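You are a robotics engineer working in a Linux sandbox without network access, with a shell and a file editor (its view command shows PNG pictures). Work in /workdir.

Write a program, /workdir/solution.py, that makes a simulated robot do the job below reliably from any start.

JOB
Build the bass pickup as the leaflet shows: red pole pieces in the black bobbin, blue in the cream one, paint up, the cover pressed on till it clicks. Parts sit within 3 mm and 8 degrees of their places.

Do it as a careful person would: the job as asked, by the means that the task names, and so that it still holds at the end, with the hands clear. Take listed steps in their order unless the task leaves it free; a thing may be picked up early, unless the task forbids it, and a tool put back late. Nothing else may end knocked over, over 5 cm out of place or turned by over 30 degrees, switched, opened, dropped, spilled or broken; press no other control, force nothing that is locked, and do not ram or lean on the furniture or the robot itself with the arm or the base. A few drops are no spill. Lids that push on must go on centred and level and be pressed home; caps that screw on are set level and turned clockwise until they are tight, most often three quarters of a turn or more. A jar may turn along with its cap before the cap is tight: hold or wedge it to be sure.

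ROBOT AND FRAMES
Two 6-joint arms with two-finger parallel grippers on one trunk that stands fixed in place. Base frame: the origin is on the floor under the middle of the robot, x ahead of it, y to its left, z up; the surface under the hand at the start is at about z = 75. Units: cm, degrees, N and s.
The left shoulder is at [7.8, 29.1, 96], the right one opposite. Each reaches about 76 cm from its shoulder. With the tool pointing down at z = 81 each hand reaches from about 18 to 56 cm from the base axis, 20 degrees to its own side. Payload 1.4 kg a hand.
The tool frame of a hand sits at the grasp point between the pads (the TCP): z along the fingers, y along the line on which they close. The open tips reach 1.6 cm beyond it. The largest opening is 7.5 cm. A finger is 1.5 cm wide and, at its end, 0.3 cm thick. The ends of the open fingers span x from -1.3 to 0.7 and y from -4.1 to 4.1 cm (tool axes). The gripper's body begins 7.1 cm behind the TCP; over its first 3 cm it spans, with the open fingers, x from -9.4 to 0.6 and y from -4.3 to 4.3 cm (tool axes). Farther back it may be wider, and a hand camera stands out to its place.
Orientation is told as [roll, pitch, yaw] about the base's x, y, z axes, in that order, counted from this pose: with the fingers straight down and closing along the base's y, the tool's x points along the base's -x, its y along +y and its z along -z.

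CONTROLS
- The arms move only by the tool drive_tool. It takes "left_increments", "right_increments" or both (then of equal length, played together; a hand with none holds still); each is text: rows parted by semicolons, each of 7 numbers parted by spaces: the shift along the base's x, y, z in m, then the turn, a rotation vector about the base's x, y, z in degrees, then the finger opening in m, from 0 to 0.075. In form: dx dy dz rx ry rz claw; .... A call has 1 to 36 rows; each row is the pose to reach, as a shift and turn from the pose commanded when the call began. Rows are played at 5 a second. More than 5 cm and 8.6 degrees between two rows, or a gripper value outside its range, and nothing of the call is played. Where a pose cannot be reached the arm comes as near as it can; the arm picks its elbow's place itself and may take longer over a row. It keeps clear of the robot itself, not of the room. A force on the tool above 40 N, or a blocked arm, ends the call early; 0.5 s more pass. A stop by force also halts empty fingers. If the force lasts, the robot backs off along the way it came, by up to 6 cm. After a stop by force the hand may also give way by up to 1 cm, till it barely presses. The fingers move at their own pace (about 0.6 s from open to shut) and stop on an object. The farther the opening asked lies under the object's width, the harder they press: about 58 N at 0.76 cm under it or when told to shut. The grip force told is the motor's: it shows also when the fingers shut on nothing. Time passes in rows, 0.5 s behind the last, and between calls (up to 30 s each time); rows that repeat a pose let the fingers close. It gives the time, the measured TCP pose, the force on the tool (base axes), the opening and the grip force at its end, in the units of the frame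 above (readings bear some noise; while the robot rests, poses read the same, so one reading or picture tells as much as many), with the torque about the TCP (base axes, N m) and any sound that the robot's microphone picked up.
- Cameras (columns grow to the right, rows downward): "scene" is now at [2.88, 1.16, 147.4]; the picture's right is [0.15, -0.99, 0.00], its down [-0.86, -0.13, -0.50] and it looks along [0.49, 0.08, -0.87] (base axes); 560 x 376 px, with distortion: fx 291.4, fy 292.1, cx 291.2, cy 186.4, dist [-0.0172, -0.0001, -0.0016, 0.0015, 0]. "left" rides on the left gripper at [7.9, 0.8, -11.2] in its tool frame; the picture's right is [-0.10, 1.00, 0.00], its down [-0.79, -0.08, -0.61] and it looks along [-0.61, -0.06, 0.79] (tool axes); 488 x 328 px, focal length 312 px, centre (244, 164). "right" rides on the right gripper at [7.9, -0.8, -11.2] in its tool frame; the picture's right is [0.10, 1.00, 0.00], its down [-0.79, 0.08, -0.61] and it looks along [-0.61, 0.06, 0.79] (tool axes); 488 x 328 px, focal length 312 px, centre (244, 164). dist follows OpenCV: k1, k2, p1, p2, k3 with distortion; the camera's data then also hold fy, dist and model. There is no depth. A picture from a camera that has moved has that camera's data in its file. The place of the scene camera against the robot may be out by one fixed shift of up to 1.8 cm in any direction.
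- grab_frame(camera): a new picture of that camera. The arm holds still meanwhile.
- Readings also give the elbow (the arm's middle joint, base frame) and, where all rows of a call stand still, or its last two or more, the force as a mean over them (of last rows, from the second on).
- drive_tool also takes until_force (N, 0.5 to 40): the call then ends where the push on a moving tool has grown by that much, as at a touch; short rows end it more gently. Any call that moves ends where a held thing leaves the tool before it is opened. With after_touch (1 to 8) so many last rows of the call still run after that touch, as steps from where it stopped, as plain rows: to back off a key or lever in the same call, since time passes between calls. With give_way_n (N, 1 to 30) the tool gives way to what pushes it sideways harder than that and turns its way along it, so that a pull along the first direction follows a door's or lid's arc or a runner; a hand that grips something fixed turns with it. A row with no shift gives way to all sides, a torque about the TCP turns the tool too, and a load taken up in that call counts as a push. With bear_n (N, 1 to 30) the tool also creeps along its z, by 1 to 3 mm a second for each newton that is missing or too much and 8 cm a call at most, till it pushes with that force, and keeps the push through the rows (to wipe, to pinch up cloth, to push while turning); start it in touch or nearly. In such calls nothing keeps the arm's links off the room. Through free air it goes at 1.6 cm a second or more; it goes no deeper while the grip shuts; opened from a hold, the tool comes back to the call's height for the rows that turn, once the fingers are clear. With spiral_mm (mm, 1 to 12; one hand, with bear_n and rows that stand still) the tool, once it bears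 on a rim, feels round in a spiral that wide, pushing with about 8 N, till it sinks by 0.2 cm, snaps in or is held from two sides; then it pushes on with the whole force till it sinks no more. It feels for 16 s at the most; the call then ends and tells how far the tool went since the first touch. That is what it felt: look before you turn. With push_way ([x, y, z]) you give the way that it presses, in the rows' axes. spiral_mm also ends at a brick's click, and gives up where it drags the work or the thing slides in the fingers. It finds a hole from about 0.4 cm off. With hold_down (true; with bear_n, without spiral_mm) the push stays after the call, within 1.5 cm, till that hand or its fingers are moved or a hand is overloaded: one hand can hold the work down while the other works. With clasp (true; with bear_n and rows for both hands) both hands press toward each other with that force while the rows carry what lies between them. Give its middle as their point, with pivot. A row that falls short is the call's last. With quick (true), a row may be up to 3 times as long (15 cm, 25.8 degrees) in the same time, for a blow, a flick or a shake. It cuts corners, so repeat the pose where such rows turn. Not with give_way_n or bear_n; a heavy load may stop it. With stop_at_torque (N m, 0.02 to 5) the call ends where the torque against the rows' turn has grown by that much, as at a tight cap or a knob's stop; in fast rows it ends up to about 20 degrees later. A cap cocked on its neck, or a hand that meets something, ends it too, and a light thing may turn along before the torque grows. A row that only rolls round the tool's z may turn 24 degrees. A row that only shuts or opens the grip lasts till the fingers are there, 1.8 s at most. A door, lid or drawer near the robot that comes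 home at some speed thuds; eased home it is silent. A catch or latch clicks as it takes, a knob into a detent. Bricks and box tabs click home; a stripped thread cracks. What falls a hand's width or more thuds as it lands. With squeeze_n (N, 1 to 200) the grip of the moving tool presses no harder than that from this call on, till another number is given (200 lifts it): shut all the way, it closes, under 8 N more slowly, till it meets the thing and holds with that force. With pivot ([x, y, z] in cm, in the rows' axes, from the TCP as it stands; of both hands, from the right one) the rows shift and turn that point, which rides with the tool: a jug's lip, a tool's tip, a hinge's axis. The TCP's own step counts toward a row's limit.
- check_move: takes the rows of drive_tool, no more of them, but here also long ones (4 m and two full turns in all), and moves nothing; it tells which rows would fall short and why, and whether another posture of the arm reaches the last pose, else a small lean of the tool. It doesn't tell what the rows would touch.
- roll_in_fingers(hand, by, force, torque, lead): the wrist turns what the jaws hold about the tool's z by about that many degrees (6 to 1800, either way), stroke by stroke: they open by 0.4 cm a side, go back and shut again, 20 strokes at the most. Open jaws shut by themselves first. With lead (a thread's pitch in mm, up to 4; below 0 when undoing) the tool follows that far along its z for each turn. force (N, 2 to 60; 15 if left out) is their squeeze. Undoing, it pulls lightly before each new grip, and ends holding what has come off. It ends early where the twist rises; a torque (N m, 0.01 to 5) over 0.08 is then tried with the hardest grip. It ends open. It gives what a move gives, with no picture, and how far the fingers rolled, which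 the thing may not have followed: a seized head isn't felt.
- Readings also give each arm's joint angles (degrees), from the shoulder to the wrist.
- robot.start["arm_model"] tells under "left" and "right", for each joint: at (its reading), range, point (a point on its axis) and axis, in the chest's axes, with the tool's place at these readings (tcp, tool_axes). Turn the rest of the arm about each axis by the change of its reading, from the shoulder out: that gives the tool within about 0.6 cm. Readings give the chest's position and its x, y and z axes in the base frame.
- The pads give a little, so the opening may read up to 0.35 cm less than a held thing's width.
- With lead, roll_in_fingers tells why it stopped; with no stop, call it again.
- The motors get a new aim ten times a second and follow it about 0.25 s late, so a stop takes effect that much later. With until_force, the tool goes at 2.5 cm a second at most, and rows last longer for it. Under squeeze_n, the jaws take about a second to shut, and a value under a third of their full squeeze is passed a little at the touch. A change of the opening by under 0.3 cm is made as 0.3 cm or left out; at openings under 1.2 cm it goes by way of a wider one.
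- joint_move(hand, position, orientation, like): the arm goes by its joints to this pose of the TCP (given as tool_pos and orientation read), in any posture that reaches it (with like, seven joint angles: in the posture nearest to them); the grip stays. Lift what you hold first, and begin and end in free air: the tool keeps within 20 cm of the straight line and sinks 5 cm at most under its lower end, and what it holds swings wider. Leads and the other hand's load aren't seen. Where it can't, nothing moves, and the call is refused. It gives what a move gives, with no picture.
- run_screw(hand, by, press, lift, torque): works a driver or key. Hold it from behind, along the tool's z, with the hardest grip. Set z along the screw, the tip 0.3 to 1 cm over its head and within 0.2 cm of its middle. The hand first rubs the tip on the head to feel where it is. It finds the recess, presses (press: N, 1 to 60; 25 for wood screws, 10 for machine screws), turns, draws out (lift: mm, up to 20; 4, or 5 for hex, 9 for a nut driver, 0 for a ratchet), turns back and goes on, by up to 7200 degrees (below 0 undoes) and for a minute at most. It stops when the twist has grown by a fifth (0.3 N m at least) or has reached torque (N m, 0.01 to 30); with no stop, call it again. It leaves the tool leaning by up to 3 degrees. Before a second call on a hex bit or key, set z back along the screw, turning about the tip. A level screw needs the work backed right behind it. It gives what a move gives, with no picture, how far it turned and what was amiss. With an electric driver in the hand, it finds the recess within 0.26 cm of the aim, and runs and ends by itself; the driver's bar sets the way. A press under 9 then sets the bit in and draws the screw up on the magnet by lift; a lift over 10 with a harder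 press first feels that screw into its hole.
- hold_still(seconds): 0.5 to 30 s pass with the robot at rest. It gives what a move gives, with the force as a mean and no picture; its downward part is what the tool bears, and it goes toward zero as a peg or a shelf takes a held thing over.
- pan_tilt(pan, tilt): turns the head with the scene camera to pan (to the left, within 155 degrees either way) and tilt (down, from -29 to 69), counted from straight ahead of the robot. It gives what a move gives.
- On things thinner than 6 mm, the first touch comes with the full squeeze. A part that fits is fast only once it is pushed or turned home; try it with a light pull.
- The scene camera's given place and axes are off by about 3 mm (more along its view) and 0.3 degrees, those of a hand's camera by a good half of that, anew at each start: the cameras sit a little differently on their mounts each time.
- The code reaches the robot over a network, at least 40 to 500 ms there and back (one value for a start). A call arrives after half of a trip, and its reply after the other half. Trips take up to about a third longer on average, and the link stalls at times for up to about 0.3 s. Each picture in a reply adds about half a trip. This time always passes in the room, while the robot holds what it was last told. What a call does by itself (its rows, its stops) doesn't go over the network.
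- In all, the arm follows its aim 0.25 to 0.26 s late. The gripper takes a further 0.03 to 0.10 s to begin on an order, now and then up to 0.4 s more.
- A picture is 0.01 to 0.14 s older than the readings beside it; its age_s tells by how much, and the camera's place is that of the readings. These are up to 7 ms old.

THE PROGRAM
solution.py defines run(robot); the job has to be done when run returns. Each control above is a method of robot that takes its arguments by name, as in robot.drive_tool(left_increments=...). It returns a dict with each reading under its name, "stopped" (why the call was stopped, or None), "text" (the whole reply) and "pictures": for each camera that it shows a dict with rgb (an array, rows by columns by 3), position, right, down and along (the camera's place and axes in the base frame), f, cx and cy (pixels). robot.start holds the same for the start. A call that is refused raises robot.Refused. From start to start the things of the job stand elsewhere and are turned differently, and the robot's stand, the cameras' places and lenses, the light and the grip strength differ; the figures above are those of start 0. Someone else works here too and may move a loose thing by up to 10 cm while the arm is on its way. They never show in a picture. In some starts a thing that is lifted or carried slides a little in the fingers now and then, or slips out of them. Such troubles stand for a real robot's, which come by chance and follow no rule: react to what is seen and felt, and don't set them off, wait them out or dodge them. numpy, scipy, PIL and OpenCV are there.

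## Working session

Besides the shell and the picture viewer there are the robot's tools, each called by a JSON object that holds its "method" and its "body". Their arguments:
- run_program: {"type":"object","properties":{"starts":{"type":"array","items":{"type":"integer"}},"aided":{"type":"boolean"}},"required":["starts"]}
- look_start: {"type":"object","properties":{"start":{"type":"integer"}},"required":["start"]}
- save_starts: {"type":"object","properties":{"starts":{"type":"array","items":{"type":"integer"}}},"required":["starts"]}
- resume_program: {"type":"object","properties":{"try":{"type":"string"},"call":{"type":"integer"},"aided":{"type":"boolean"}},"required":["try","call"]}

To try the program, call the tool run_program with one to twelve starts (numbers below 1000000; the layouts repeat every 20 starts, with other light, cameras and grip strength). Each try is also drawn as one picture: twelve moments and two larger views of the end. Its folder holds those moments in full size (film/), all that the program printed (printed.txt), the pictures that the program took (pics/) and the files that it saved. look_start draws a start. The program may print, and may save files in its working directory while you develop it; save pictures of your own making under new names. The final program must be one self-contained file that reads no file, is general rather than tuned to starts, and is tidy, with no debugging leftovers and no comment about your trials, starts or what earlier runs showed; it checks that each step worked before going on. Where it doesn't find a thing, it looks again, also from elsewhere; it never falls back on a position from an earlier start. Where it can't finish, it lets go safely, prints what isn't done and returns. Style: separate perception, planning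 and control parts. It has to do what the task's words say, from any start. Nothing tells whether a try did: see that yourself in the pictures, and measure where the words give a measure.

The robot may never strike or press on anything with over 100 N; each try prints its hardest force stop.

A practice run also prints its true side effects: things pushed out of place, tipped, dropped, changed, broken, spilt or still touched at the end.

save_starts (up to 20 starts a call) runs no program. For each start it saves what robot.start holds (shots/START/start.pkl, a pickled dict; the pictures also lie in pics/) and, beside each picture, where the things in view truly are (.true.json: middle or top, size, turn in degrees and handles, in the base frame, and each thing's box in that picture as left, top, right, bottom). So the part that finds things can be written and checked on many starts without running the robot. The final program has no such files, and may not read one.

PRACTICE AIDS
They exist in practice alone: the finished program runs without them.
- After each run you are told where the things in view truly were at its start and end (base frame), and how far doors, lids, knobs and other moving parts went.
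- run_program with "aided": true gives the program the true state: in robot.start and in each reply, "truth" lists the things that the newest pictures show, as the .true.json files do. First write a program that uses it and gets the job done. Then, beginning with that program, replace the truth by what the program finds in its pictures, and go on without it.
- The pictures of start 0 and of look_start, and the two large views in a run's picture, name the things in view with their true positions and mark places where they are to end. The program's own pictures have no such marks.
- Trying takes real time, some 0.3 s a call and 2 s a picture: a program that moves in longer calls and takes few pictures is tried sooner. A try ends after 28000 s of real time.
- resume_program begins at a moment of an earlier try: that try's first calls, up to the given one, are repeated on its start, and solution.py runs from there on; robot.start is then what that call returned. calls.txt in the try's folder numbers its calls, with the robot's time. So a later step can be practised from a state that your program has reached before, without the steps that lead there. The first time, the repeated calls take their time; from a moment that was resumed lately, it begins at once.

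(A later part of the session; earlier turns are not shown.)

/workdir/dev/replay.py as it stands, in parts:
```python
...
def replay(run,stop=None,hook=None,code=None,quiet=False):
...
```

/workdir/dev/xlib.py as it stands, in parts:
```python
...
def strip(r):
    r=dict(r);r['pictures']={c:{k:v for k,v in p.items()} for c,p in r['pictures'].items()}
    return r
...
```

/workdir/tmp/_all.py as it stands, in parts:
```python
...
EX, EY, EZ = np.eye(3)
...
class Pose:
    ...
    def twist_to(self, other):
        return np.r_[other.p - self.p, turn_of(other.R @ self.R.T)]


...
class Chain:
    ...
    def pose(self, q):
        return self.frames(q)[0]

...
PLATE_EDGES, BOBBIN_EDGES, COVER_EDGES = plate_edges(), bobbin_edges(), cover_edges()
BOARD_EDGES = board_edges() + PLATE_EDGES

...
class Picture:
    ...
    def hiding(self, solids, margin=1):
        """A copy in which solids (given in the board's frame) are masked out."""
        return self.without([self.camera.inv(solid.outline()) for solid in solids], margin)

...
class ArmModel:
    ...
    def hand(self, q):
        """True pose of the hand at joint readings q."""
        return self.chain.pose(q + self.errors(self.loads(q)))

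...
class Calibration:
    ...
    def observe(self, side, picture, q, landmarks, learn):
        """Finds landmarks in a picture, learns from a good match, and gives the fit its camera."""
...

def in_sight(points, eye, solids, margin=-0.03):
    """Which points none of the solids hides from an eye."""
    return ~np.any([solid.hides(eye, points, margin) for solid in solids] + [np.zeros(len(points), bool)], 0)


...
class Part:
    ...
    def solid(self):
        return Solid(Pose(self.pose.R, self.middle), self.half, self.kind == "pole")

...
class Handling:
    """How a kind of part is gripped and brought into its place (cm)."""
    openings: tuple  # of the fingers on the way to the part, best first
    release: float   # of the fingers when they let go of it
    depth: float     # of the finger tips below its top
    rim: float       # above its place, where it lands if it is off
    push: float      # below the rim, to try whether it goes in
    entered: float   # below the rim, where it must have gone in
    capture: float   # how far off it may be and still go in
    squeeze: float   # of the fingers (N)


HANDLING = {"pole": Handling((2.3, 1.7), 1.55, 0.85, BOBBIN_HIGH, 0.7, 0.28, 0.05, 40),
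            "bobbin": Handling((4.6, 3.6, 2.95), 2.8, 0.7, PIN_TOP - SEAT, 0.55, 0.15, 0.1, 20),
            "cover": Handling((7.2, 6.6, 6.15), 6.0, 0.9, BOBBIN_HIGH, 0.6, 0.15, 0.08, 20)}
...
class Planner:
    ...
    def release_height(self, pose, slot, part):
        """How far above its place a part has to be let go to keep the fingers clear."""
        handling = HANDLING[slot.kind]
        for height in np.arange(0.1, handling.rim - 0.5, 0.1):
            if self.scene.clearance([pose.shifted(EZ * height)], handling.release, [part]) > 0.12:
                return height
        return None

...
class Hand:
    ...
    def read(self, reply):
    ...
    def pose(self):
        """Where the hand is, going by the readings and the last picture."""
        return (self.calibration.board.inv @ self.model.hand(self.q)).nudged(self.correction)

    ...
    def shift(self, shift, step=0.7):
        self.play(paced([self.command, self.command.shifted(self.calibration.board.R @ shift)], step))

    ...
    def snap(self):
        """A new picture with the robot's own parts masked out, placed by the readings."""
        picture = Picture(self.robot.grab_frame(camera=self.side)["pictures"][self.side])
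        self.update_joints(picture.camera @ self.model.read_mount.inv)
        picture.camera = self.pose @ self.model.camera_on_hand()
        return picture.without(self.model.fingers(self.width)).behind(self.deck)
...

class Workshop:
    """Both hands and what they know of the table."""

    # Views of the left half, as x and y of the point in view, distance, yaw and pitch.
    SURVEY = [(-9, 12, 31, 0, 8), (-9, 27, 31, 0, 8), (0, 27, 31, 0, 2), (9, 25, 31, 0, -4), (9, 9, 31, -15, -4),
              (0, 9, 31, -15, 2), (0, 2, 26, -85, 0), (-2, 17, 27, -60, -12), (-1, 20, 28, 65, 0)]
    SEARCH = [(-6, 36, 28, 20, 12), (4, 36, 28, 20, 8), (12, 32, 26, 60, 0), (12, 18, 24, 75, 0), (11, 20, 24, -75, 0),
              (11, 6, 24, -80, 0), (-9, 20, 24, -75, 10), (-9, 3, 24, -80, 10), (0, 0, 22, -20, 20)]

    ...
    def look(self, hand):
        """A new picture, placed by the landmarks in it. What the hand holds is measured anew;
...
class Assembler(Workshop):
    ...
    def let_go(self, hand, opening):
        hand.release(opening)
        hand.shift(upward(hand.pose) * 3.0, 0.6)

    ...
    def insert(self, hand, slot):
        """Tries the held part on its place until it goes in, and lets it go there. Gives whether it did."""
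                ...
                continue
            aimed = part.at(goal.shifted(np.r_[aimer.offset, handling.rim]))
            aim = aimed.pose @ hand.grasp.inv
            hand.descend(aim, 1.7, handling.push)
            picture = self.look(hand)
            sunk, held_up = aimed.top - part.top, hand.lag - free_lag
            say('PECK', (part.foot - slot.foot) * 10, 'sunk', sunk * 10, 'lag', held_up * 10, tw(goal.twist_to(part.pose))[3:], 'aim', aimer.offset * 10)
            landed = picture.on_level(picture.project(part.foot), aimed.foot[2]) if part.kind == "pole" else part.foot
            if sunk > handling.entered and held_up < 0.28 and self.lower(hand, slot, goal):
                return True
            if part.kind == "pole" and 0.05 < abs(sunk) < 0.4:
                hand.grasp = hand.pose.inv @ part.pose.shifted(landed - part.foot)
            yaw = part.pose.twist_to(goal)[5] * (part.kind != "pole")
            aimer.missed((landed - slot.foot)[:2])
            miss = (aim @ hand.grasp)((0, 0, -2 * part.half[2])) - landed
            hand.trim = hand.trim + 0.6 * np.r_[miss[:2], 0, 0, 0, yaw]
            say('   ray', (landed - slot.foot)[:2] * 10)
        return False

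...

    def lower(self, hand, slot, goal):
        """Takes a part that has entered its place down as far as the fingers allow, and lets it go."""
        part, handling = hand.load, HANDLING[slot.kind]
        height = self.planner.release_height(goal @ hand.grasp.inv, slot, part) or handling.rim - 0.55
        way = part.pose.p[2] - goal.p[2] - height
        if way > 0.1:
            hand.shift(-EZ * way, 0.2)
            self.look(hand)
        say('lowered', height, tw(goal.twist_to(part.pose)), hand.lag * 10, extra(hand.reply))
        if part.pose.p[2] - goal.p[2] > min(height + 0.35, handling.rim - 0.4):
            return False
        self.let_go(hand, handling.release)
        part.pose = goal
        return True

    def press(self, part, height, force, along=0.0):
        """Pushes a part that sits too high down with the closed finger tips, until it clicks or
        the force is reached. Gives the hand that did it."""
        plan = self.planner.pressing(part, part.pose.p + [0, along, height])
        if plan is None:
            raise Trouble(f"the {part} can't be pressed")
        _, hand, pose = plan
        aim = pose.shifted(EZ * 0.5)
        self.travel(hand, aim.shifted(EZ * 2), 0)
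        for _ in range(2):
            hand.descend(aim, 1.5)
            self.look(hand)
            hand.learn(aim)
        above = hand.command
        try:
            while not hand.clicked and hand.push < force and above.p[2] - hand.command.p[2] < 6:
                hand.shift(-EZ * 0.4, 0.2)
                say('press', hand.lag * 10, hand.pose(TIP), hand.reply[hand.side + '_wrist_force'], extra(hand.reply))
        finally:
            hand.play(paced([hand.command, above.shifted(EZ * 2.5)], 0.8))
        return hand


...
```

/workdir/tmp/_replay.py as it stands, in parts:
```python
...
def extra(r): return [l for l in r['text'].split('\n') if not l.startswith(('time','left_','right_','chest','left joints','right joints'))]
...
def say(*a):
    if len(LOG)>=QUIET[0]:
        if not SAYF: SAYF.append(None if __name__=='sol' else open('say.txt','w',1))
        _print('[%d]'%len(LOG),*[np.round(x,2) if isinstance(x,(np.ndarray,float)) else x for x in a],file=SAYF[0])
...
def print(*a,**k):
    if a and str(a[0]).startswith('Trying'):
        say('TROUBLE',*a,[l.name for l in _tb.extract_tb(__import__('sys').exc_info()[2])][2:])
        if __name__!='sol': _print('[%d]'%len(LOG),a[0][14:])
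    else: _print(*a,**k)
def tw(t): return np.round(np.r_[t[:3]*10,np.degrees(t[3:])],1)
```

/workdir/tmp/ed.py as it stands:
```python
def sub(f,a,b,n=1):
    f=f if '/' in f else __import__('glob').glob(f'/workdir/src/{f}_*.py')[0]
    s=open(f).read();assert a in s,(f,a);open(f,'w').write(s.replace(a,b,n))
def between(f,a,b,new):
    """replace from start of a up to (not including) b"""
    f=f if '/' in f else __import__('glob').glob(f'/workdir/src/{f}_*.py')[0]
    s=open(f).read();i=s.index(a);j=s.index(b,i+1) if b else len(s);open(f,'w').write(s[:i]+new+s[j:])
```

```bash
cd /workdir && cat > tmp/pk2.py <<'E'
import sys,glob,re,numpy as np
rows=[]
for d in sorted(sum([glob.glob(f'/workdir/runs/{r}_*') for r in sys.argv[1:]],[])):
    try: L=open(d+'/say.txt').read().split('\n')
    except: continue
    kind=None
    for i,l in enumerate(L):
        m=re.search(r'PLAN \w+ (\w+)',l)
        if m: kind=m[1]
        m=re.search(r'\[(\d+)\] PECK \[(.*?)\] sunk (\S+) lag (\S+)',l)
        if m:
            rest=[x for x in L[i+1:i+8] if 'grasp' not in x and 'LOOK' not in x and 'probe' not in x]
            ok='lowered' in rest[0]; rej=ok and len(rest)>1 and ' ray' in rest[1]
            slid=any('SLID' in x and x.startswith('[%s]'%m[1]) for x in L[i-3:i])
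            lw=re.search(r'lowered (\S+) \[(.*?)\] (\S+)',rest[0]) if ok else None
            rows.append((kind,d.split('/')[-1][:3]+'/'+d.split('start')[1]+':'+m[1],np.array(m[2].split(),float),float(m[3]),float(m[4]),ok,rej,slid,(float(lw[1]),np.array(lw[2].split(),float)[:3],float(lw[3])) if lw else None))
for kind in ('pole','bobbin','cover'):
    R=[r for r in rows if r[0]==kind];print(kind,len(R),'ok',sum(r[5] for r in R))
    print(' rejected after lower:');[print('   ',r[1:5],r[8]) for r in R if r[6]]
    print(' not entered but sunk>2:');[print('   ',r[1:5],'SLID'*r[7]) for r in R if not r[5] and r[3]>(2 if kind=='pole' else 1)]
    print(' entered with small sunk:');[print('   ',r[1:5],r[8]) for r in R if r[5] and r[3]<(4 if kind=='pole' else 3)]
    print(' lowered with lag>4:');[print('   ',r[1:5],r[8]) for r in R if r[5] and r[8][2]>4]
    e=np.array([np.hypot(*r[2][:2]) for r in R if r[5]]);print(' lateral of success',np.percentile(e,[50,90,99,100]).round(2))
    e=np.array([np.hypot(*r[2][:2]) for r in R if not r[5]]);print(' lateral of misses',np.percentile(e,[50,90,99,100]).round(2))
E
python3 tmp/pk2.py 024 025 026 027 028 029
```

```text
pole 529 ok 261
 rejected after lower:
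    ('029/56:195', array([0.66, 0.54, 6.96]), 5.02, 1.24) (0.1, array([0.6, 1.1, 5.8]), 6.77)
    ('029/56:670', array([-0.36, -0.41,  7.95]), 4.02, 1.95) (0.1, array([-0.5, -0.4,  8. ]), 9.64)
    ('029/56:676', array([ 0.33, -1.45,  8.07]), 3.9, 2.08) (0.1, array([ 0.4, -1.4,  8. ]), 9.79)
 not entered but sunk>2:
    ('024/8:107', array([ 1.51, -1.1 ,  5.85]), 6.08, 2.92) 
    ('024/8:135', array([ 0.5 , -0.97,  9.11]), 2.87, 2.85) 
    ('025/0:239', array([-0.14,  7.87,  9.46]), 2.41, 3.48) 
    ('025/0:255', array([-0.38,  5.67,  9.17]), 2.49, 2.49) SLID
    ('025/18:206', array([0.48, 1.07, 9.43]), 2.54, 3.05) 
    ('027/32:286', array([-0.59, -1.35,  9.55]), 2.44, 3.67) 
    ('028/36:420', array([ 0.95, -0.1 ,  8.39]), 3.58, 3.03) 
    ('028/6:311', array([-0.14, -0.14,  9.8 ]), 2.18, 3.59) 
    ('029/22:166', array([-0.54,  0.51,  8.3 ]), 3.22, 3.04) SLID
    ('029/56:171', array([-0.07,  0.13,  9.86]), 2.13, 3.93) 
    ('029/56:441', array([-1.01, -1.3 ,  9.5 ]), 2.44, 4.16) 
    ('029/56:468', array([-0.62, -0.3 ,  9.91]), 2.03, 5.69) 
    ('029/56:516', array([-1.27, -0.96,  9.45]), 2.48, 5.51) 
    ('029/56:845', array([-0.15, -3.29,  9.51]), 2.45, 5.57) 
 entered with small sunk:
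    ('029/56:201', array([-15.28,  -7.83,   8.5 ]), 3.44, 2.04) (0.1, array([-14.4,  -6.8,  -1.5]), 2.22)
    ('029/56:676', array([ 0.33, -1.45,  8.07]), 3.9, 2.08) (0.1, array([ 0.4, -1.4,  8. ]), 9.79)
 lowered with lag>4:
    ('024/8:144', array([1.32, 0.39, 6.34]), 5.63, 0.21) (0.5, array([1.3, 0.6, 6.3]), 4.79)
    ('024/8:176', array([ 0.66, -0.06,  5.7 ]), 6.26, 1.07) (0.3, array([ 0.8, -0.3,  3.9]), 4.21)
    ('025/18:208', array([0.94, 0.04, 6.35]), 5.64, 0.85) (0.3, array([0.3, 1. , 2.9]), 4.29)
    ('025/9:105', array([ 1.21, -0.01,  7.17]), 4.81, -0.03) (0.2, array([ 0.7, -0.2,  2.7]), 4.26)
    ('026/31:354', array([0.67, 0.14, 6.19]), 5.79, 1.27) (0.2, array([ 0.5, -0.1,  2.8]), 4.02)
    ('027/32:263', array([-0.  ,  0.49,  4.55]), 7.41, -0.19) (0.2, array([0.1, 0.3, 2.3]), 4.29)
    ('027/55:164', array([0.42, 0.01, 6.  ]), 5.97, 0.97) (0.2, array([ 0.6, -0. ,  2.9]), 4.56)
    ('029/56:195', array([0.66, 0.54, 6.96]), 5.02, 1.24) (0.1, array([0.6, 1.1, 5.8]), 6.77)
    ('029/56:670', array([-0.36, -0.41,  7.95]), 4.02, 1.95) (0.1, array([-0.5, -0.4,  8. ]), 9.64)
    ('029/56:676', array([ 0.33, -1.45,  8.07]), 3.9, 2.08) (0.1, array([ 0.4, -1.4,  8. ]), 9.79)
    ('029/75:334', array([-0.39,  0.19,  6.12]), 5.86, 1.22) (0.3, array([-0.2,  0.1,  3.3]), 4.23)
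 lateral of success [ 0.6   1.3   4.05 17.17]
 lateral of misses [ 1.1   2.56  7.62 20.45]
bobbin 110 ok 68
 rejected after lower:
 not entered but sunk>2:
    ('025/2:89', array([-0.47,  0.92, 14.24]), 1.32, 3.52) 
    ('028/36:117', array([ 0.  ,  1.07, 13.58]), 2.14, 2.58) 
    ('028/36:119', array([-0.04, -0.  , 13.38]), 2.12, 2.21) 
    ('028/36:127', array([-0.03,  1.28, 13.59]), 1.73, 2.32) 
 entered with small sunk:
    ('027/16:120', array([-0.06, -1.41, 12.74]), 2.82, 2.09) (0.1, array([-0.6, -1.9,  0.7]), 3.05)
 lowered with lag>4:
    ('027/4:80', array([ 0.08,  0.25, 11.15]), 4.79, 0.35) (1.0, array([ 0.1,  0.3, 11. ]), 4.12)
 lateral of success [0.6  1.68 2.95 3.31]
 lateral of misses [1.25 2.97 4.06 4.12]
cover 71 ok 28
 rejected after lower:
 not entered but sunk>2:
    ('025/9:390', array([-0.4 , -0.82,  6.22]), 1.58, 0.7) SLID
    ('027/19:348', array([-0.43,  1.07,  5.8 ]), 1.86, 0.9) SLID
 entered with small sunk:
 lowered with lag>4:
    ('025/0:472', array([0.05, 1.11, 6.26]), 5.2, 0.28) (0.1, array([-0.2,  0.3,  2.9]), 4.53)
    ('025/11:701', array([ 0.07, -0.29,  5.56]), 6.34, -0.66) (0.1, array([-0.4,  0.3,  3. ]), 4.3)
    ('026/20:308', array([-0.4 , -0.17,  7.19]), 4.68, 1.56) (0.1, array([-0.3,  0.2,  3. ]), 4.62)
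    ('027/16:405', array([ 0.05, -0.75,  6.55]), 4.71, -0.01) (0.1, array([-0.3,  0.3,  3.1]), 4.94)
    ('028/10:286', array([0.37, 0.5 , 5.8 ]), 5.92, -0.01) (0.1, array([ 0.7, -0.6,  2.8]), 4.17)
    ('028/16:390', array([ 0.14, -0.5 ,  8.17]), 3.65, 1.65) (0.1, array([ 0. , -0.6,  2.4]), 4.27)
    ('028/6:401', array([ 0.71, -0.16,  5.94]), 5.88, 0.12) (0.1, array([-0.4,  0.2,  2.7]), 4.14)
    ('029/28:348', array([ 1.3 , -0.65,  6.31]), 5.38, 0.2) (0.1, array([0.4, 0. , 2.8]), 4.35)
 lateral of success [0.61 1.13 1.68 1.77]
 lateral of misses [0.98 2.17 3.33 3.33]
```

```bash
cd /workdir && sed -n 1,400p runs/029_start22/say.txt | grep -v "in place\|found" | sed -n 60,125p | cut -c1-190
```

```text
[166] PECK [-0.54  0.51  8.3 ] sunk 3.22 lag 3.04 [-8.8 -2.9  0. ] aim [0. 0.]
[166]    ray [-0.92  2.53]
[169] trial [-0.2  1.  11.2 -0.2  0.   0.3] lag 2.11
[171] grasp SLID [ 0.3 -0.   0.7 -0.  -3.5 -0. ] 19 22 0.57 21 28 [ 0.3 -0.   0.7 -0.  -3.5 -0. ] 0.83
[171] trial [ 0.1 -0.3  2.7 -3.3 -0.4 -0. ] lag 2.65
[173] PECK [-0.    0.09  5.62] sunk 6.37 lag 0.71 [-0.   0.2 -0.2] aim [0. 0.]
[173] lowered 0.65 [ 0.1  0.1  5.6 -0.   0.2 -0.2] 3.36 []
[182] TROUBLE Trying again: a part has left its place. ['fetch', 'fit', 'audit']
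[216] LOOK 309 441 [ 4.  -2.1 -1.1 -0.1 -0.3 -0.1]
[227] LOOK 0 0 [-0. -0. -0.  0.  0.  0.]
[246] LOOK 0 0 [-0.  0.  0. -0.  0.  0.]
[252] LOOK 341 428 [ 3.1 -3.1  0.5 -0.1 -0.1  0.4]
[256] LOOK 295 324 [ 4.   0.3 -1.  -0.2 -0.3  0.2]
[265] PLAN black bobbin [ 2.23 -0.86  1.67] left 49.23 yaw -126 pitch -2 roll -1 4.6
[268] track [ 0.1  0.1 -0.7  0.3 -0.3  0.4] 160 214 0
[270] track [ 0.4 -0.1 -0.3 -0.1 -0.1  0.3] 168 203 0
[270] pick error [-0.44  0.32 -0.06] lag 2.62 thrust -0.6
[275] set down [7.  2.5 1.2] 0 pitch 13.25
[280] down -0.22 0 0.15
[288] inspected red pole [ 1.01 -1.8   0.75] [ 0.61  0.84 -0.02] 90 [-0.73 -0.68  0.  ] 0.86
[288] TROUBLE Trying again: the red pole can't be gripped. ['fetch']
[321] LOOK 341 425 [ 3.3 -1.4 -2.4 -0.1 -0.2 -0. ]
[332] LOOK 0 0 [ 0.  0. -0.  0. -0. -0.]
[351] LOOK 0 0 [-0.  0.  0. -0. -0.  0.]
[376] inspected red pole [ 0.7  -3.75  1.14] [0.04 0.01 0.04] 58 [-0.37 -0.77  0.53] 0.86
[376] TROUBLE Trying again: the red pole can't be gripped. ['fetch']
[376] TROUBLE Trying again: the red pole can't be gripped. ['fetch']
[376] TROUBLE Trying again: the red pole can't be gripped. ['fetch']
[420] LOOK 0 0 [-0. -0. -0.  0.  0.  0.]
[439] LOOK 0 0 [ 0. -0.  0.  0.  0. -0.]
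[464] inspected red pole [ 0.7  -3.76  1.1 ] [ 0.04 -0.   -0.  ] 58 [-0.37 -0.77  0.52] 0.86
[464] TROUBLE Trying again: the red pole can't be gripped. ['fetch']
[464] TROUBLE Trying again: the red pole can't be gripped. ['fetch']
[464] TROUBLE Trying again: the red pole can't be gripped. ['fetch']
[508] LOOK 0 0 [ 0.  0. -0.  0. -0.  0.]
[527] LOOK 0 0 [ 0.  0.  0. -0.  0.  0.]
[552] inspected red pole [ 0.7  -3.77  1.08] [ 0.04 -0.   -0.01] 58 [-0.37 -0.76  0.53] 0.86
[552] TROUBLE Trying again: the red pole can't be gripped. ['fetch']
```

```bash
cd /workdir && sed -n 106,160p runs/029_start56/say.txt | cut -c1-150; cat src/c_vision.py | sed -n 135,254p; cat dev/replay.py
```

```text
[201] PECK [-15.28  -7.83   8.5 ] sunk 3.44 lag 2.04 [0.3 0.7 0.5] aim [-0.08 -0.01]
[203] grasp  [ 0.2 -0.   0.   0.   0.  -0. ] 17 44 0.55 18 23 [ 1.8  0.1 -2.8 -0.   4.4  0. ] 0.81
[203] lowered 0.1 [-14.4  -6.8  -1.5   0.4   0.8   0.7] 2.22 []
[206] in place blue pole [ 0.  0.  4.  0. -0. -0.] 7 31 -0.37
[209] LOOK 202 299 [ 0.2 -4.9 -1.3 -0.1 -0.1  0.1]
[213] in place cream bobbin [ 0.5  0.1 -0.1 -0.6 -0.2 -1.2] 118 128 0
[213] in place cream bobbin [-0.2 -0.3  0.5  0.6  0.5 -0.7] 94 180 0
[213] in place cream bobbin [-0.1 -0.1  0.1  1.5 -0.8 -0.1] 81 184 0
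[213] in place black bobbin [ 0.1 -0.1  7.9  0.8 -0.2  0.3] 69 124 0
[213] in place black bobbin [ 0.1  0.  -0.   0.1  0.6  0.1] 89 125 0
[213] in place black bobbin [-0.1  0.2  0.4  0.4  0.7  0.3] 98 120 0
[213] in place red pole [-0.   0.  -0.7  0.  -0.  -0. ] 13 33 0.01
[213] in place red pole [ 0.1  0.2  0.2  0.4 -0.  -0. ] 26 33 0.81
[213] in place red pole [-0.2  0.6  0.7  1.2  0.2  0. ] 32 33 0.75
[213] in place red pole [-0.2 -0.  -2.1 -0.   0.1  0. ] 11 33 0.37
[213] in place red pole [-0.1 -0.1  0.5 -0.1  0.1  0. ] 30 33 0.7
[213] in place red pole [-0.   0.2  0.8  0.3  0.  -0. ] 30 33 0.74
[213] in place red pole [-0.1 -0.   0.7 -0.   0.  -0. ] 9 33 0.43
[213] in place red pole [-0.1 -0.1  0.6 -0.2  0.1  0. ] 28 33 0.74
[213] in place red pole [-0.   0.   0.5  0.1  0.  -0. ] 31 33 0.77
[213] in place red pole [ 0.   0.  -0.3  0.  -0.  -0. ] 8 33 0.38
[213] in place red pole [0.  0.1 0.1 0.  0.  0. ] 26 33 0.77
[213] in place red pole [-0.1  0.3  1.1  0.3  0.1  0. ] 27 33 0.76
[213] in place blue pole [ 0.6  0.2 -8.4  0.2 -0.3 -0. ] 18 33 -0.3
[213] in place blue pole [ 0.2  0.3  1.1  0.6 -0.1  0. ] 17 33 -0.47
[213] in place blue pole [ 0.1 -0.1  0.6 -0.2 -0.  -0. ] 9 33 -0.47
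[213] TROUBLE Trying again: a part has left its place. ['fetch', 'fit', 'audit']
[225] LOOK 192 293 [-0.4 -6.5 -0.7 -0.6 -0.2 -0.6]
[231] LOOK 290 483 [ 0.7 -5.3 -1.5 -0.4 -0.1 -0.3]
[244] LOOK 262 426 [-0.9 -5.8  0.7 -0.8  0.1 -0.2]
[252] found black cover [  4.02 -16.53   1.05] 0 0.77
[252] found blue pole [-6.22  3.96  0.45] 90 0.91
[252] found blue pole [ -4.28 -24.53   1.05] 0 0.9
[252] found blue pole [-11.8  -10.     0.05] 0 0.86
[252] found blue pole [ 11.2  -17.22   0.05] 0 0.7
[255] LOOK 202 306 [ 0.1 -4.9 -1.4 -0.1  0.   0.1]
[259] in place cream bobbin [ 0.5  0.1 -0.  -0.6 -0.2 -1.3] 126 132 0
[259] in place cream bobbin [-0.1 -0.1  0.3  0.8  0.4 -0.5] 99 196 0
[259] in place cream bobbin [-0.1 -0.2  0.1  1.5 -0.6 -0.2] 90 199 0
[259] in place black bobbin [ 0.3 -0.   7.7  0.   0.1  0.2] 70 112 0
[259] in place black bobbin [ 0.1  0.1 -0.1  0.2  0.6  0.1] 95 126 0
[259] in place black bobbin [-0.1  0.3  0.3  0.3  0.8  0.3] 91 123 0
[259] in place red pole [ 0.   0.  -0.3  0.  -0.   0. ] 7 33 0.02
[259] in place red pole [ 0.1  0.3  0.1  0.7 -0.1 -0. ] 28 33 0.78
[259] in place red pole [-0.2  0.4  0.4  0.8  0.1  0. ] 25 33 0.76
[259] in place red pole [-0.1 -0.   0.6 -0.   0.  -0. ] 11 33 0.4
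[259] in place red pole [-0.1 -0.1  0.4 -0.2  0.1  0. ] 25 33 0.72
[259] in place red pole [-0.   0.3  0.8  0.4  0.  -0. ] 33 33 0.74
[259] in place red pole [-0.2 -0.1  7.2 -0.3  0.3  0. ] 14 33 0.44
[259] in place red pole [-0.1 -0.1  0.4 -0.2  0.1  0. ] 28 33 0.75
[259] in place red pole [-0.   0.   0.4 -0.2  0.   0. ] 30 33 0.78
[259] in place red pole [ 0.   0.  -4.8  0.1 -0.  -0. ] 5 33 0.31
[259] in place red pole [ 0.   0.1 -0.1  0.2 -0.  -0. ] 25 33 0.76
[259] in place red pole [-0.1  0.4  1.1  0.7  0.1 -0. ] 33 33 0.75
[259] PLAN blue pole [ -4.28 -24.53   1.05] right 11.52 yaw 13 pitch -28 roll 0 2.3
                chroma, full = blue - np.maximum(red, green - 0.3 * (blue - red)), blue
            self.paints[colour, wary] = np.clip((chroma / (np.minimum(full, 130) + 15) - 0.14) / 0.16, 0, 1)
        return self.paints[colour, wary] * self.clear

    def gradient(self):
        """Size and direction of the steepest change of colour at each pixel."""
        gx, gy = self.slopes
        xx, xy, yy = (gx * gx).mean(2), (gx * gy).mean(2), (gy * gy).mean(2)
        return np.sqrt(xx + yy), np.arctan2(2 * xy, xx - yy) / 2

    def edge_points(self):
        """Pixels on clear edges, and the direction in which each edge runs."""
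        size, direction = self.gradient()
        strong = (size > 0.04 * self.level) & (size > 0.85 * cv2.dilate(size, np.ones((3, 3))))
        rows, cols = np.nonzero(strong & (self.clear > 0))
        return np.c_[cols, rows], np.c_[-np.sin(direction[rows, cols]), np.cos(direction[rows, cols])]

    def edge_maps(self):
        """For each of the edge directions, how near each pixel is to a clear edge (0 to 1)."""
        if not self.maps:
            size, direction = self.gradient()
            ridge = size > 0.75 * cv2.dilate(size, np.ones((3, 3)))
            strength = np.clip((size / self.level - 0.008) / 0.025, 0, 1) * ridge
            for k in range(DIRECTIONS):
                agreement = np.clip((np.cos(2 * direction - 2 * np.pi * k / DIRECTIONS) - 0.6) / 0.3, 0, 1)
                near = cv2.dilate(strength * agreement, np.ones((3, 3)))
                self.maps.append((255 * cv2.GaussianBlur(near, (0, 0), 0.8)).astype(np.uint8))
            self.maps[:] = [np.array(self.maps)]
        return self.maps[0]

    def support(self, pixels, normals):
        """How much speaks for edges at pixels (..., n, 2) with these normals."""
        bins = np.round(np.arctan2(normals[..., 1], normals[..., 0]) / np.pi * DIRECTIONS).astype(int) % DIRECTIONS
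        cols, rows = np.moveaxis(np.clip(np.round(pixels), 0, np.array(self.clear.shape[::-1]) - 1).astype(int), -1, 0)
        return ((self.edge_maps()[bins, rows, cols] / np.float32(255) - 0.35) * self.clear[rows, cols]).sum(-1)


class Fit:
    """Result of an edge fit: parameters, their information, and how well the edges matched."""

    def __init__(self, x, information, matched, shown):
        self.x, self.information, self.matched, self.shown = x, information, matched, shown
        self.share = matched / max(shown, 1)


EDGE_NOISE = 1.0


def fit_edges(views, information, reaches, guess=None):
    """Finds the parameters x (prior: zero, with the given information) that lay edges on what
    pictures show. Each view is (picture, edges, place): place(x) gives the pose of the edges'
    frame in the camera's. The search narrows through the reaches (pixels)."""
    x = np.zeros(len(information)) if guess is None else guess
    total, matched, shown = information, 0, 0
    for reach in reaches:
        rows, offsets = [], []
        for picture, edges, place in views:
            seen = place(x)
            pixels, normals, usable = picture.layout(edges, seen)
            if not usable.any():
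                continue
            points, pixels, normals = edges.points[usable], pixels[usable], normals[usable]
            offsets.append(picture.find_edges(pixels, normals, reach))
            moved = [picture.pixels(place(x + 1e-4 * e)(points)) for e in np.eye(len(x))]
            rows.append((((np.array(moved) - pixels) * normals).sum(2) / 1e-4).T)
        if not rows:
            break
        J, offsets = np.vstack(rows), np.nan_to_num(np.vstack(offsets), nan=1e3)
        step = np.zeros(len(x))
        for width in np.geomspace(reach, max(0.7, reach / 4), 5):
            gaps = offsets - (J @ step)[:, None]
            gap = np.take_along_axis(gaps, np.abs(gaps).argmin(1)[:, None], 1)[:, 0]
            weight = 1 / (1 + (gap / width) ** 2) ** 2 / EDGE_NOISE ** 2
            total = information + J.T @ (J * weight[:, None])
            step += np.linalg.solve(total, J.T @ (weight * gap) - information @ (x + step))
        x = x + step
        matched, shown = int((np.abs(gap) < 0.9).sum()), len(gap)
    return Fit(x, total, matched, shown)


def search_edges(views, information, count=3):
    """The best few distinct parameter guesses within the prior's reach."""
    zero = np.zeros(len(information))
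    root = np.linalg.cholesky(np.linalg.inv(information))
    probes = []
    for picture, edges, place in views:
        pixels, normals, usable = picture.layout(edges, place(zero), border=30)
        keep = np.flatnonzero(usable)[::1 + usable.sum() * len(views) // 220]
        flows = np.array([picture.pixels(place(1e-3 * column)(edges.points[keep])) - pixels[keep] for column in root.T])
        if usable.sum() >= 6:
            probes.append((picture, pixels[keep], normals[keep], flows.reshape(len(zero), -1) / 1e-3))
    if not probes:
        return [zero]
    flows = np.hstack([probe[3] for probe in probes])
    basis, sizes, _ = np.linalg.svd(flows / np.sqrt(flows.shape[1] / 2), full_matrices=False)
    basis, sizes = basis[:, :4], sizes[:4] + 1e-6
    step = 2.0
    while np.prod(2 * np.round(3.3 * sizes / step) + 1) > 30000:
        step *= 1.1
    ranges = [np.arange(-n, n + 1) * step / size for size, n in zip(sizes, np.round(3.3 * sizes / step))]
    grid = np.stack(np.meshgrid(*ranges), -1).reshape(-1, len(sizes))
    grid = grid[(grid ** 2).sum(1) < 15]
    scores = -0.5 * (grid ** 2).sum(1)
    for picture, pixels, normals, flows in probes:
        moved = (np.float32(grid) @ np.float32(basis.T @ flows)).reshape(len(grid), -1, 2) + np.float32(pixels)
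        scores += picture.support(moved, normals)
    guesses = []
    while len(guesses) < count and scores.max() > -1e6:
        best = grid[scores.argmax()]
        guesses.append(root @ basis @ best)
        scores[np.linalg.norm((grid - best) * sizes, axis=1) < 2 * step] = -1e9
    return guesses


def track_edges(view, information):
    """The best fit of one view anywhere within the prior's reach."""
    fits = [fit_edges([view], information, (4, 3, 2), guess) for guess in search_edges([view], information)]
    return max(fits, key=lambda fit: fit.matched - 0.35 * fit.shown - 1.5 * fit.x @ information @ fit.x)


# offline replay of a run's own solution.py (or current build) with hooks
import sys,glob,pickle,re,numpy as np,cv2
sys.path.insert(0,'/workdir/dev')
from core import draw,tile
def replay(run,stop=None,hook=None,code=None,quiet=False):
    d=sorted(glob.glob(f'/workdir/runs/{run}*'))[0];run=d.split('/')[-1]
    n=len(pickle.load(open(d+'/log.pkl','rb'))[1]);stop=stop or n
    src=open(code or d+'/solution.py').read();G={'__name__':'sol'}
    open('/workdir/tmp/_replay.py','w').write(src);exec(compile(src,'/workdir/tmp/_replay.py','exec'),G);G['RESUME']=(run,stop)
    class End(BaseException): pass
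    class Dummy:
        start=None
        class Refused(Exception): pass
        def __getattr__(s,n):
            def g(**k): raise End()
            return g
    if hook: hook(G)
    R=G['Rec'](Dummy())
    if not quiet: G['QUIET'][0]=0
    try: G.get('experiment',G['_run'])(R)
    except End: pass
    return G
```

```bash
cd /workdir && sed -n 1,134p src/c_vision.py; cat dev/core.py | head -40
```

```text
# ======================================================================================
# Perception: pictures and edge fitting
# ======================================================================================

def camera_pose(data):
    axes = np.column_stack([data["right"], data["down"], data["along"]])
    return Pose(Rotation.from_matrix(axes).as_matrix(), data["position"])


def sample(image, pixels):
    """Bilinear values of an image at pixels (..., 2)."""
    flat = np.asarray(pixels, np.float32).reshape(-1, pixels.shape[-2], 2)
    values = cv2.remap(image, flat[..., 0], flat[..., 1], cv2.INTER_LINEAR)
    return values.reshape(pixels.shape[:-1] + image.shape[2:])


def white_balance(rgb):
    """Channel gains that make the commonest colour of the lighter pixels grey."""
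    colours = rgb[::4, ::4].reshape(-1, 3) + 1
    light = colours[(colours.mean(1) > np.median(colours.mean(1))) & (colours.max(1) < 250)]
    if len(light) < 50:
        return np.ones(3, np.float32)
    return np.median(light.mean(1, keepdims=True) / light, 0)


DIRECTIONS = 12


class Picture:
    """A hand camera's picture. `camera` is the best estimate of where it was taken from."""

    def __init__(self, data):
        self.rgb = np.asarray(data["rgb"], np.float32)
        self.focal = data["f"]
        self.centre = np.array([data["cx"], data["cy"]]) - 0.5
        self.camera = camera_pose(data)
        self.smooth = cv2.GaussianBlur(self.rgb, (0, 0), 0.7)
        self.slopes = [cv2.Sobel(self.smooth, cv2.CV_32F, *d, scale=1 / 8) for d in ((1, 0), (0, 1))]
        self.level = cv2.GaussianBlur(self.rgb.mean(2), (0, 0), 2.0) + 25
        self.clear = np.zeros(self.rgb.shape[:2], np.uint8)
        self.clear[3:-3, 3:-3] = 1
        self.balanced = self.smooth * white_balance(self.smooth)
        self.maps, self.paints = [], {}

    def pixels(self, points):
        """Pixels of points given in the camera's frame."""
        return points[..., :2] / np.maximum(points[..., 2:], 0.5) * self.focal + self.centre

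    def project(self, points):
        return self.pixels(self.camera.inv(points))

    def rays(self, pixels):
        flat = (np.asarray(pixels, float) - self.centre) / self.focal
        return np.concatenate([flat, np.ones(flat.shape[:-1] + (1,))], -1) @ self.camera.R.T

    def on_level(self, pixels, z):
        """Where the rays through pixels meet the level plane at height z."""
        rays = self.rays(pixels)
        return self.camera.p + rays * (z - self.camera.p[2]) / np.minimum(rays[..., 2:], -0.02)

    def without(self, solids, margin=2):
        """A copy in which convex solids (points in the camera's frame) are masked out."""
        masked = copy.copy(self)
        masked.clear = self.clear.copy()
        for solid in solids:
            if solid[:, 2].min() > 1.0:
                hull = cv2.convexHull(np.round(self.pixels(solid)).astype(np.int32))
                cv2.fillConvexPoly(masked.clear, hull, 0)
                if margin:
                    cv2.polylines(masked.clear, [hull], True, 0, 2 * margin)
        return masked

    def hiding(self, solids, margin=1):
        """A copy in which solids (given in the board's frame) are masked out."""
        return self.without([self.camera.inv(solid.outline()) for solid in solids], margin)

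    def behind(self, solid):
        """A copy in which a large solid is masked out that may reach behind the camera."""
        rows, cols = self.clear.shape
        pixels = np.stack(np.meshgrid(np.arange(2, cols, 4), np.arange(2, rows, 4)), -1)
        hidden = solid.hides(self.camera.p, self.camera.p + 40 * self.rays(pixels.reshape(-1, 2)), 0.3)
        masked = copy.copy(self)
        masked.clear = self.clear * cv2.resize(np.uint8(~hidden).reshape(pixels.shape[:2]), (cols, rows))
        return masked

    def shows(self, pixels):
        """Which pixels lie inside the picture and are not masked."""
        rows, cols = self.clear.shape
        at = np.round(pixels).astype(int)
        return self.clear[np.clip(at[..., 1], 0, rows - 1), np.clip(at[..., 0], 0, cols - 1)] > 0

    def layout(self, edges, seen, border=0):
        """Pixels and normals of edges whose frame is at `seen` in the camera's, and which of
        them are in view and not blurred into the foot of their wall."""
        points = seen(edges.points)
        pixels = self.pixels(points)
        along = self.pixels(points + 0.01 * edges.tangents @ seen.R.T) - pixels
        normals = along[:, ::-1] * [1, -1] / (np.linalg.norm(along, axis=1)[:, None] + 1e-9)
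        below = self.pixels(points - edges.drop[:, None] * seen.R[:, 2]) - pixels
        wall = np.abs((below * normals).sum(1))
        facing = (edges.outward @ seen.R.T * points).sum(1) < 0
        distinct = np.where(facing, (wall > 2.2) | (edges.drop == 0), edges.drop >= 0)
        inside = (np.abs(pixels - self.centre) < self.centre + border).all(1) if border else self.shows(pixels)
        return pixels, normals, distinct & inside & (points[:, 2] > 2)

    def contrast(self, pixels, normals):
        """Colour slope across edges, and the share of it that runs along them."""
        gx, gy = (sample(s, pixels) for s in self.slopes)
        across = gx * normals[..., :1] + gy * normals[..., 1:]
        along = gy * normals[..., :1] - gx * normals[..., 1:]
        return np.sqrt((across ** 2).mean(-1)), np.sqrt((along ** 2).mean(-1))

    def find_edges(self, pixels, normals, reach):
        """Offsets along the normals of the three clearest edges within reach (nan if none)."""
        steps = np.arange(-reach - 1, reach + 1.01, 0.5)
        probes = pixels[:, None] + steps[None, :, None] * normals[:, None]
        across, along = self.contrast(probes, normals[:, None])
        left, mid, right = across[:, :-2], across[:, 1:-1], across[:, 2:]
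        strength = (across / np.maximum(sample(self.level, probes), 1))[:, 1:-1]
        peak = (mid > left) & (mid >= right) & (mid > 1.3 * along[:, 1:-1]) & (strength > 0.018)
        strength = np.where(peak & self.shows(probes[:, 1:-1]), strength, 0)
        strength[strength < 0.3 * strength.max(1, keepdims=True)] = 0
        best = np.argsort(-strength, 1)[:, :3]
        offsets = steps[1:-1] + 0.25 * (left - right) / np.minimum(left - 2 * mid + right, -1e-6)
        offsets[strength == 0] = np.nan
        return np.take_along_axis(offsets, best, 1)

    def paint(self, colour, wary=True):
        """How clearly each pixel shows red or blue paint (0 to 1). If wary, brownish reds don't count."""
        if (colour, wary) not in self.paints:
            red, green, blue = np.moveaxis(self.balanced, 2, 0)
            if colour == "red":
                chroma, full = red - green - (2.5 if wary else 1.2) * np.maximum(green - blue, 0), red
            else:
import glob,pickle,sys,time
import numpy as np,cv2
_src=''.join(open(f).read() for f in sorted(glob.glob('/workdir/src/*.py')))
open('/workdir/tmp/_all.py','w').write(_src)
exec(compile(_src,'/workdir/tmp/_all.py','exec'))
np.set_printoptions(suppress=True,linewidth=170,precision=3)
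def load(run,start=''): return pickle.load(open(sorted(glob.glob(f'/workdir/runs/{run}*{start}/log.pkl'))[0],'rb'))
def draw(pic,sets,z=3,gam=1.):
    im=(255*(np.clip(pic.rgb[:,:,::-1],0,255)/255)**gam).astype(np.uint8)
    im=cv2.resize(im,None,fx=z,fy=z,interpolation=cv2.INTER_CUBIC)
    for pts,col in sets:
        for u in pts: cv2.circle(im,tuple(np.round(np.clip((u+.5)*z-.5,-1e4,1e4)).astype(int)),1 if z>1.5 else 0,col,-1)
    return im[::-1,::-1].copy()
def tile(ims,cols,out='/workdir/tmp/a.png'):
    h=max(i.shape[0] for i in ims);w=max(i.shape[1] for i in ims)
    ims=[cv2.copyMakeBorder(i,0,h-i.shape[0],0,w-i.shape[1],0) for i in ims]
    while len(ims)%cols: ims.append(np.zeros_like(ims[0]))
    cv2.imwrite(out,np.vstack([np.hstack(ims[k:k+cols]) for k in range(0,len(ims),cols)]))
def _unpack(r):
    if isinstance(r,tuple): return r
    r=dict(r);r['pictures']={c:dict(p,rgb=cv2.imdecode(p['rgb'],1)) for c,p in r['pictures'].items()};return r
def rload(run,start=''):
    st,LOG,NOTES=pickle.load(open(sorted(glob.glob(f'/workdir/runs/{run}*{start}/log.pkl'))[0],'rb'));return _unpack(st),LOG,NOTES
class End(Exception): pass
class Replay:
    class Refused(Exception): pass
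    def __init__(s,run,start='',stop=None): s.start,s.LOG,s.NOTES=rload(run,start);s.i=0;s.stop=stop or len(s.LOG)
    def __getattr__(s,n):
        def g(**k):
            if s.i>=s.stop: raise End()
            m,kk,r=s.LOG[s.i];s.i+=1
            if m!=n: raise End(f'diverged at {s.i}: {n} vs {m}')
            if isinstance(r,tuple): raise s.Refused(r[1])
            return _unpack(r)
        return g
def looks(run):
    D=pickle.load(open(f'/workdir/tmp/looks_{run}.pkl','rb'))
    def get(n):
        rgb,clear,f,c,R,p,sc=D[n]
        P=Picture(dict(rgb=rgb,f=f,cx=c[0]+.5,cy=c[1]+.5,right=R[:,0],down=R[:,1],along=R[:,2],position=p));P.clear=clear;P.parts=[]
```

```bash
cd /workdir && sed -n 40,60p dev/core.py; cat > tmp/au.py <<'E'
# dump audit pictures with both placements
import sys,pickle,numpy as np
sys.path.insert(0,'/workdir/dev')
from replay import replay
def one(run,stop=None):
    out=[];flag=[None]
    def hook(G):
        W=G['Workshop'];J=G['Job'];look=W.look;pv=J.place_views;snap=G['Hand'].snap
        def snap2(s):
            p=snap(s);s._raw=p.camera;return p
        G['Hand'].snap=snap2
        def look2(s,hand):
            import copy
            cal=copy.deepcopy(s.calibration) if flag[0] is not None else None
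            p=look(s,hand)
            if flag[0] is not None:
                loose=[x.solid() for x in s.scene.parts if not x.fitted];E=G['BOARD_EDGES']
                q=copy.copy(p);q.camera=hand._raw
                fit=cal.observe(hand.side,q.hiding(loose,3),hand.q,E[G['in_sight'](E.points,q.camera.p,[x.solid() for x in s.scene.parts],0.08)],False)
                flag[0].append(dict(rgb=p.rgb.astype(np.uint8),clear=p.clear,f=p.focal,c=p.centre,cam=(p.camera.R,p.camera.p),bare=(fit.camera.R,fit.camera.p),n=(fit.matched,fit.shown)))
            return p
        def pv2(s):
            flag[0]=[];r=pv(s)
            out.append((len(G['LOG']),flag[0],[(x.kind,x.colour,x.pose.R,x.pose.p,x.fitted) for x in s.scene.parts]));flag[0]=None;return r
        W.look=look2;J.place_views=pv2;G['say']=lambda *a:None
    replay(run,stop,hook)
    pickle.dump(out,open(f'/workdir/tmp/audit_{run}.pkl','wb'));print(run,[o[0] for o in out],flush=True)
for r in sys.argv[1:]:
    r,_,s=r.partition(':');one(r,int(s) if s else None)
E
(OMP_NUM_THREADS=1 python3 tmp/au.py 029_start56:262 029_start75 029_start41 028_start36 028_start10 027_start4 027_start17 > tmp/au1.log 2>&1 &) ; (OMP_NUM_THREADS=1 python3 tmp/au.py 029_start22:262 029_start23 029_start28 028_start5 028_start6 027_start13 027_start19 > tmp/au2.log 2>&1 &); sleep 5; cat tmp/au1.log
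```

```text
        P=Picture(dict(rgb=rgb,f=f,cx=c[0]+.5,cy=c[1]+.5,right=R[:,0],down=R[:,1],along=R[:,2],position=p));P.clear=clear;P.parts=[]
        for k,col,R,p,fitted in sc: P.parts.append(Part(k,col,Pose(R,p)));P.parts[-1].fitted=fitted
        return P
    get.keys=sorted(D);return get
tw=lambda t:np.round(np.r_[t[:3]*10,np.degrees(t[3:])],1)
```

```bash
cd /workdir && cat > tmp/e1.py <<'E'
import sys; sys.path.insert(0,'/workdir/tmp')
from ed import *
sub('j','''            if sunk > handling.entered and held_up < 0.28 and self.lower(hand, slot, goal):
                return True
''','''            if sunk < -0.45:
                return False
            if (sunk > handling.entered and held_up < handling.push - handling.entered - 0.1
                    and np.linalg.norm((part.foot - slot.foot)[:2]) < 0.45 and self.lower(hand, slot, goal)):
                return True
''')
between('j','    def lower(self','    def press(','''    def lower(self, hand, slot, goal):
        """Takes a part that has begun to enter its place down as far as the fingers allow, and lets it go.
        One that sticks halfway is let go as well: drawn back, it would take along what it sticks in."""
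        part, handling = hand.load, HANDLING[slot.kind]
        wanted = self.planner.release_height(goal @ hand.grasp.inv, slot, part) or handling.rim - 0.55
        height, before = part.top - slot.top, np.inf
        while wanted + 0.25 < height < before - 0.15:
            hand.shift(-EZ * min(height - wanted, 0.55), 0.2)
            self.look(hand)
            height, before = part.top - slot.top, height
        say('lowered', wanted, tw(goal.twist_to(part.pose)), hand.lag * 10, extra(hand.reply))
        if height > handling.rim - 0.28:
            return False
        self.let_go(hand, handling.release)
        part.pose = goal
        return True

''')
sub('g','BOBBIN_HIGH, 0.7, 0.28, 0.05, 40)','BOBBIN_HIGH, 0.7, 0.21, 0.05, 40)')
sub('g','entered: float   # below the rim, where it must have gone in','entered: float   # below the rim, where it seems to have gone in')
E
python3 tmp/e1.py; python3 - <<'E'
import sys,glob,re,numpy as np
for d in sorted(sum([glob.glob(f'/workdir/runs/{r}_*') for r in '024 025 026 027 028 029'.split()],[])):
    kind=None
    for l in open(d+'/say.txt'):
        m=re.search(r'PLAN \w+ (\w+)',l)
        if m: kind=m[1]
        m=re.search(r'\[(\d+)\] PECK \[(.*?)\] sunk (\S+) lag (\S+)',l)
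        if m and float(m[3])<-2: print(d[-11:],kind,l.strip()[:110])
E
cat tmp/au?.log
```

```text
/024_start8 pole [265] PECK [-1.19 -1.12 14.31] sunk -2.34 lag 7.58 [-0.4  0.1  0. ] aim [0. 0.]
/028_start6 pole [313] PECK [-1.47  1.69 14.22] sunk -2.31 lag 5.69 [ 1.  -0.6 -0.1] aim [-0.08 -0.01]
/028_start6 cover [357] PECK [-0.13  0.15  9.94] sunk -2.41 lag 3.68 [-5.   0.7  0.8] aim [0. 0.]
029_start28 pole [240] PECK [ 0.68 -0.54 14.04] sunk -2.05 lag 7.16 [ 0.2 -0.1 -0.2] aim [0. 0.]
029_start56 pole [199] PECK [16.57 11.99 17.74] sunk -6.02 lag 11.35 [ 2.1 -3.4 -0. ] aim [-0.08 -0.01]
029_start56 pole [852] PECK [ 0.7  -0.57 14.37] sunk -2.4 lag 7.82 [-0.3  0.   0. ] aim [0. 0.]
```

```bash
cd /workdir && sleep 500; cat tmp/au?.log
```

```text
029_start56 [213, 259]
The pickup is built.
029_start75 [397, 425, 442]
The pickup is built.
029_start41 [414, 440, 458]
The pickup is built.
028_start36 [444, 472, 489]
The pickup is built.
028_start10 [269, 297, 314]
029_start22 [182]
The pickup is built.
029_start23 [378, 406, 422]
The pickup is built.
029_start28 [326, 358, 375]
The pickup is built.
028_start5 [265, 293, 310]
The pickup is built.
028_start6 [326, 372, 411, 427]
The pickup is built.
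027_start13 [264, 292, 307]
The pickup is built.
027_start19 [160, 331, 366, 383]
```

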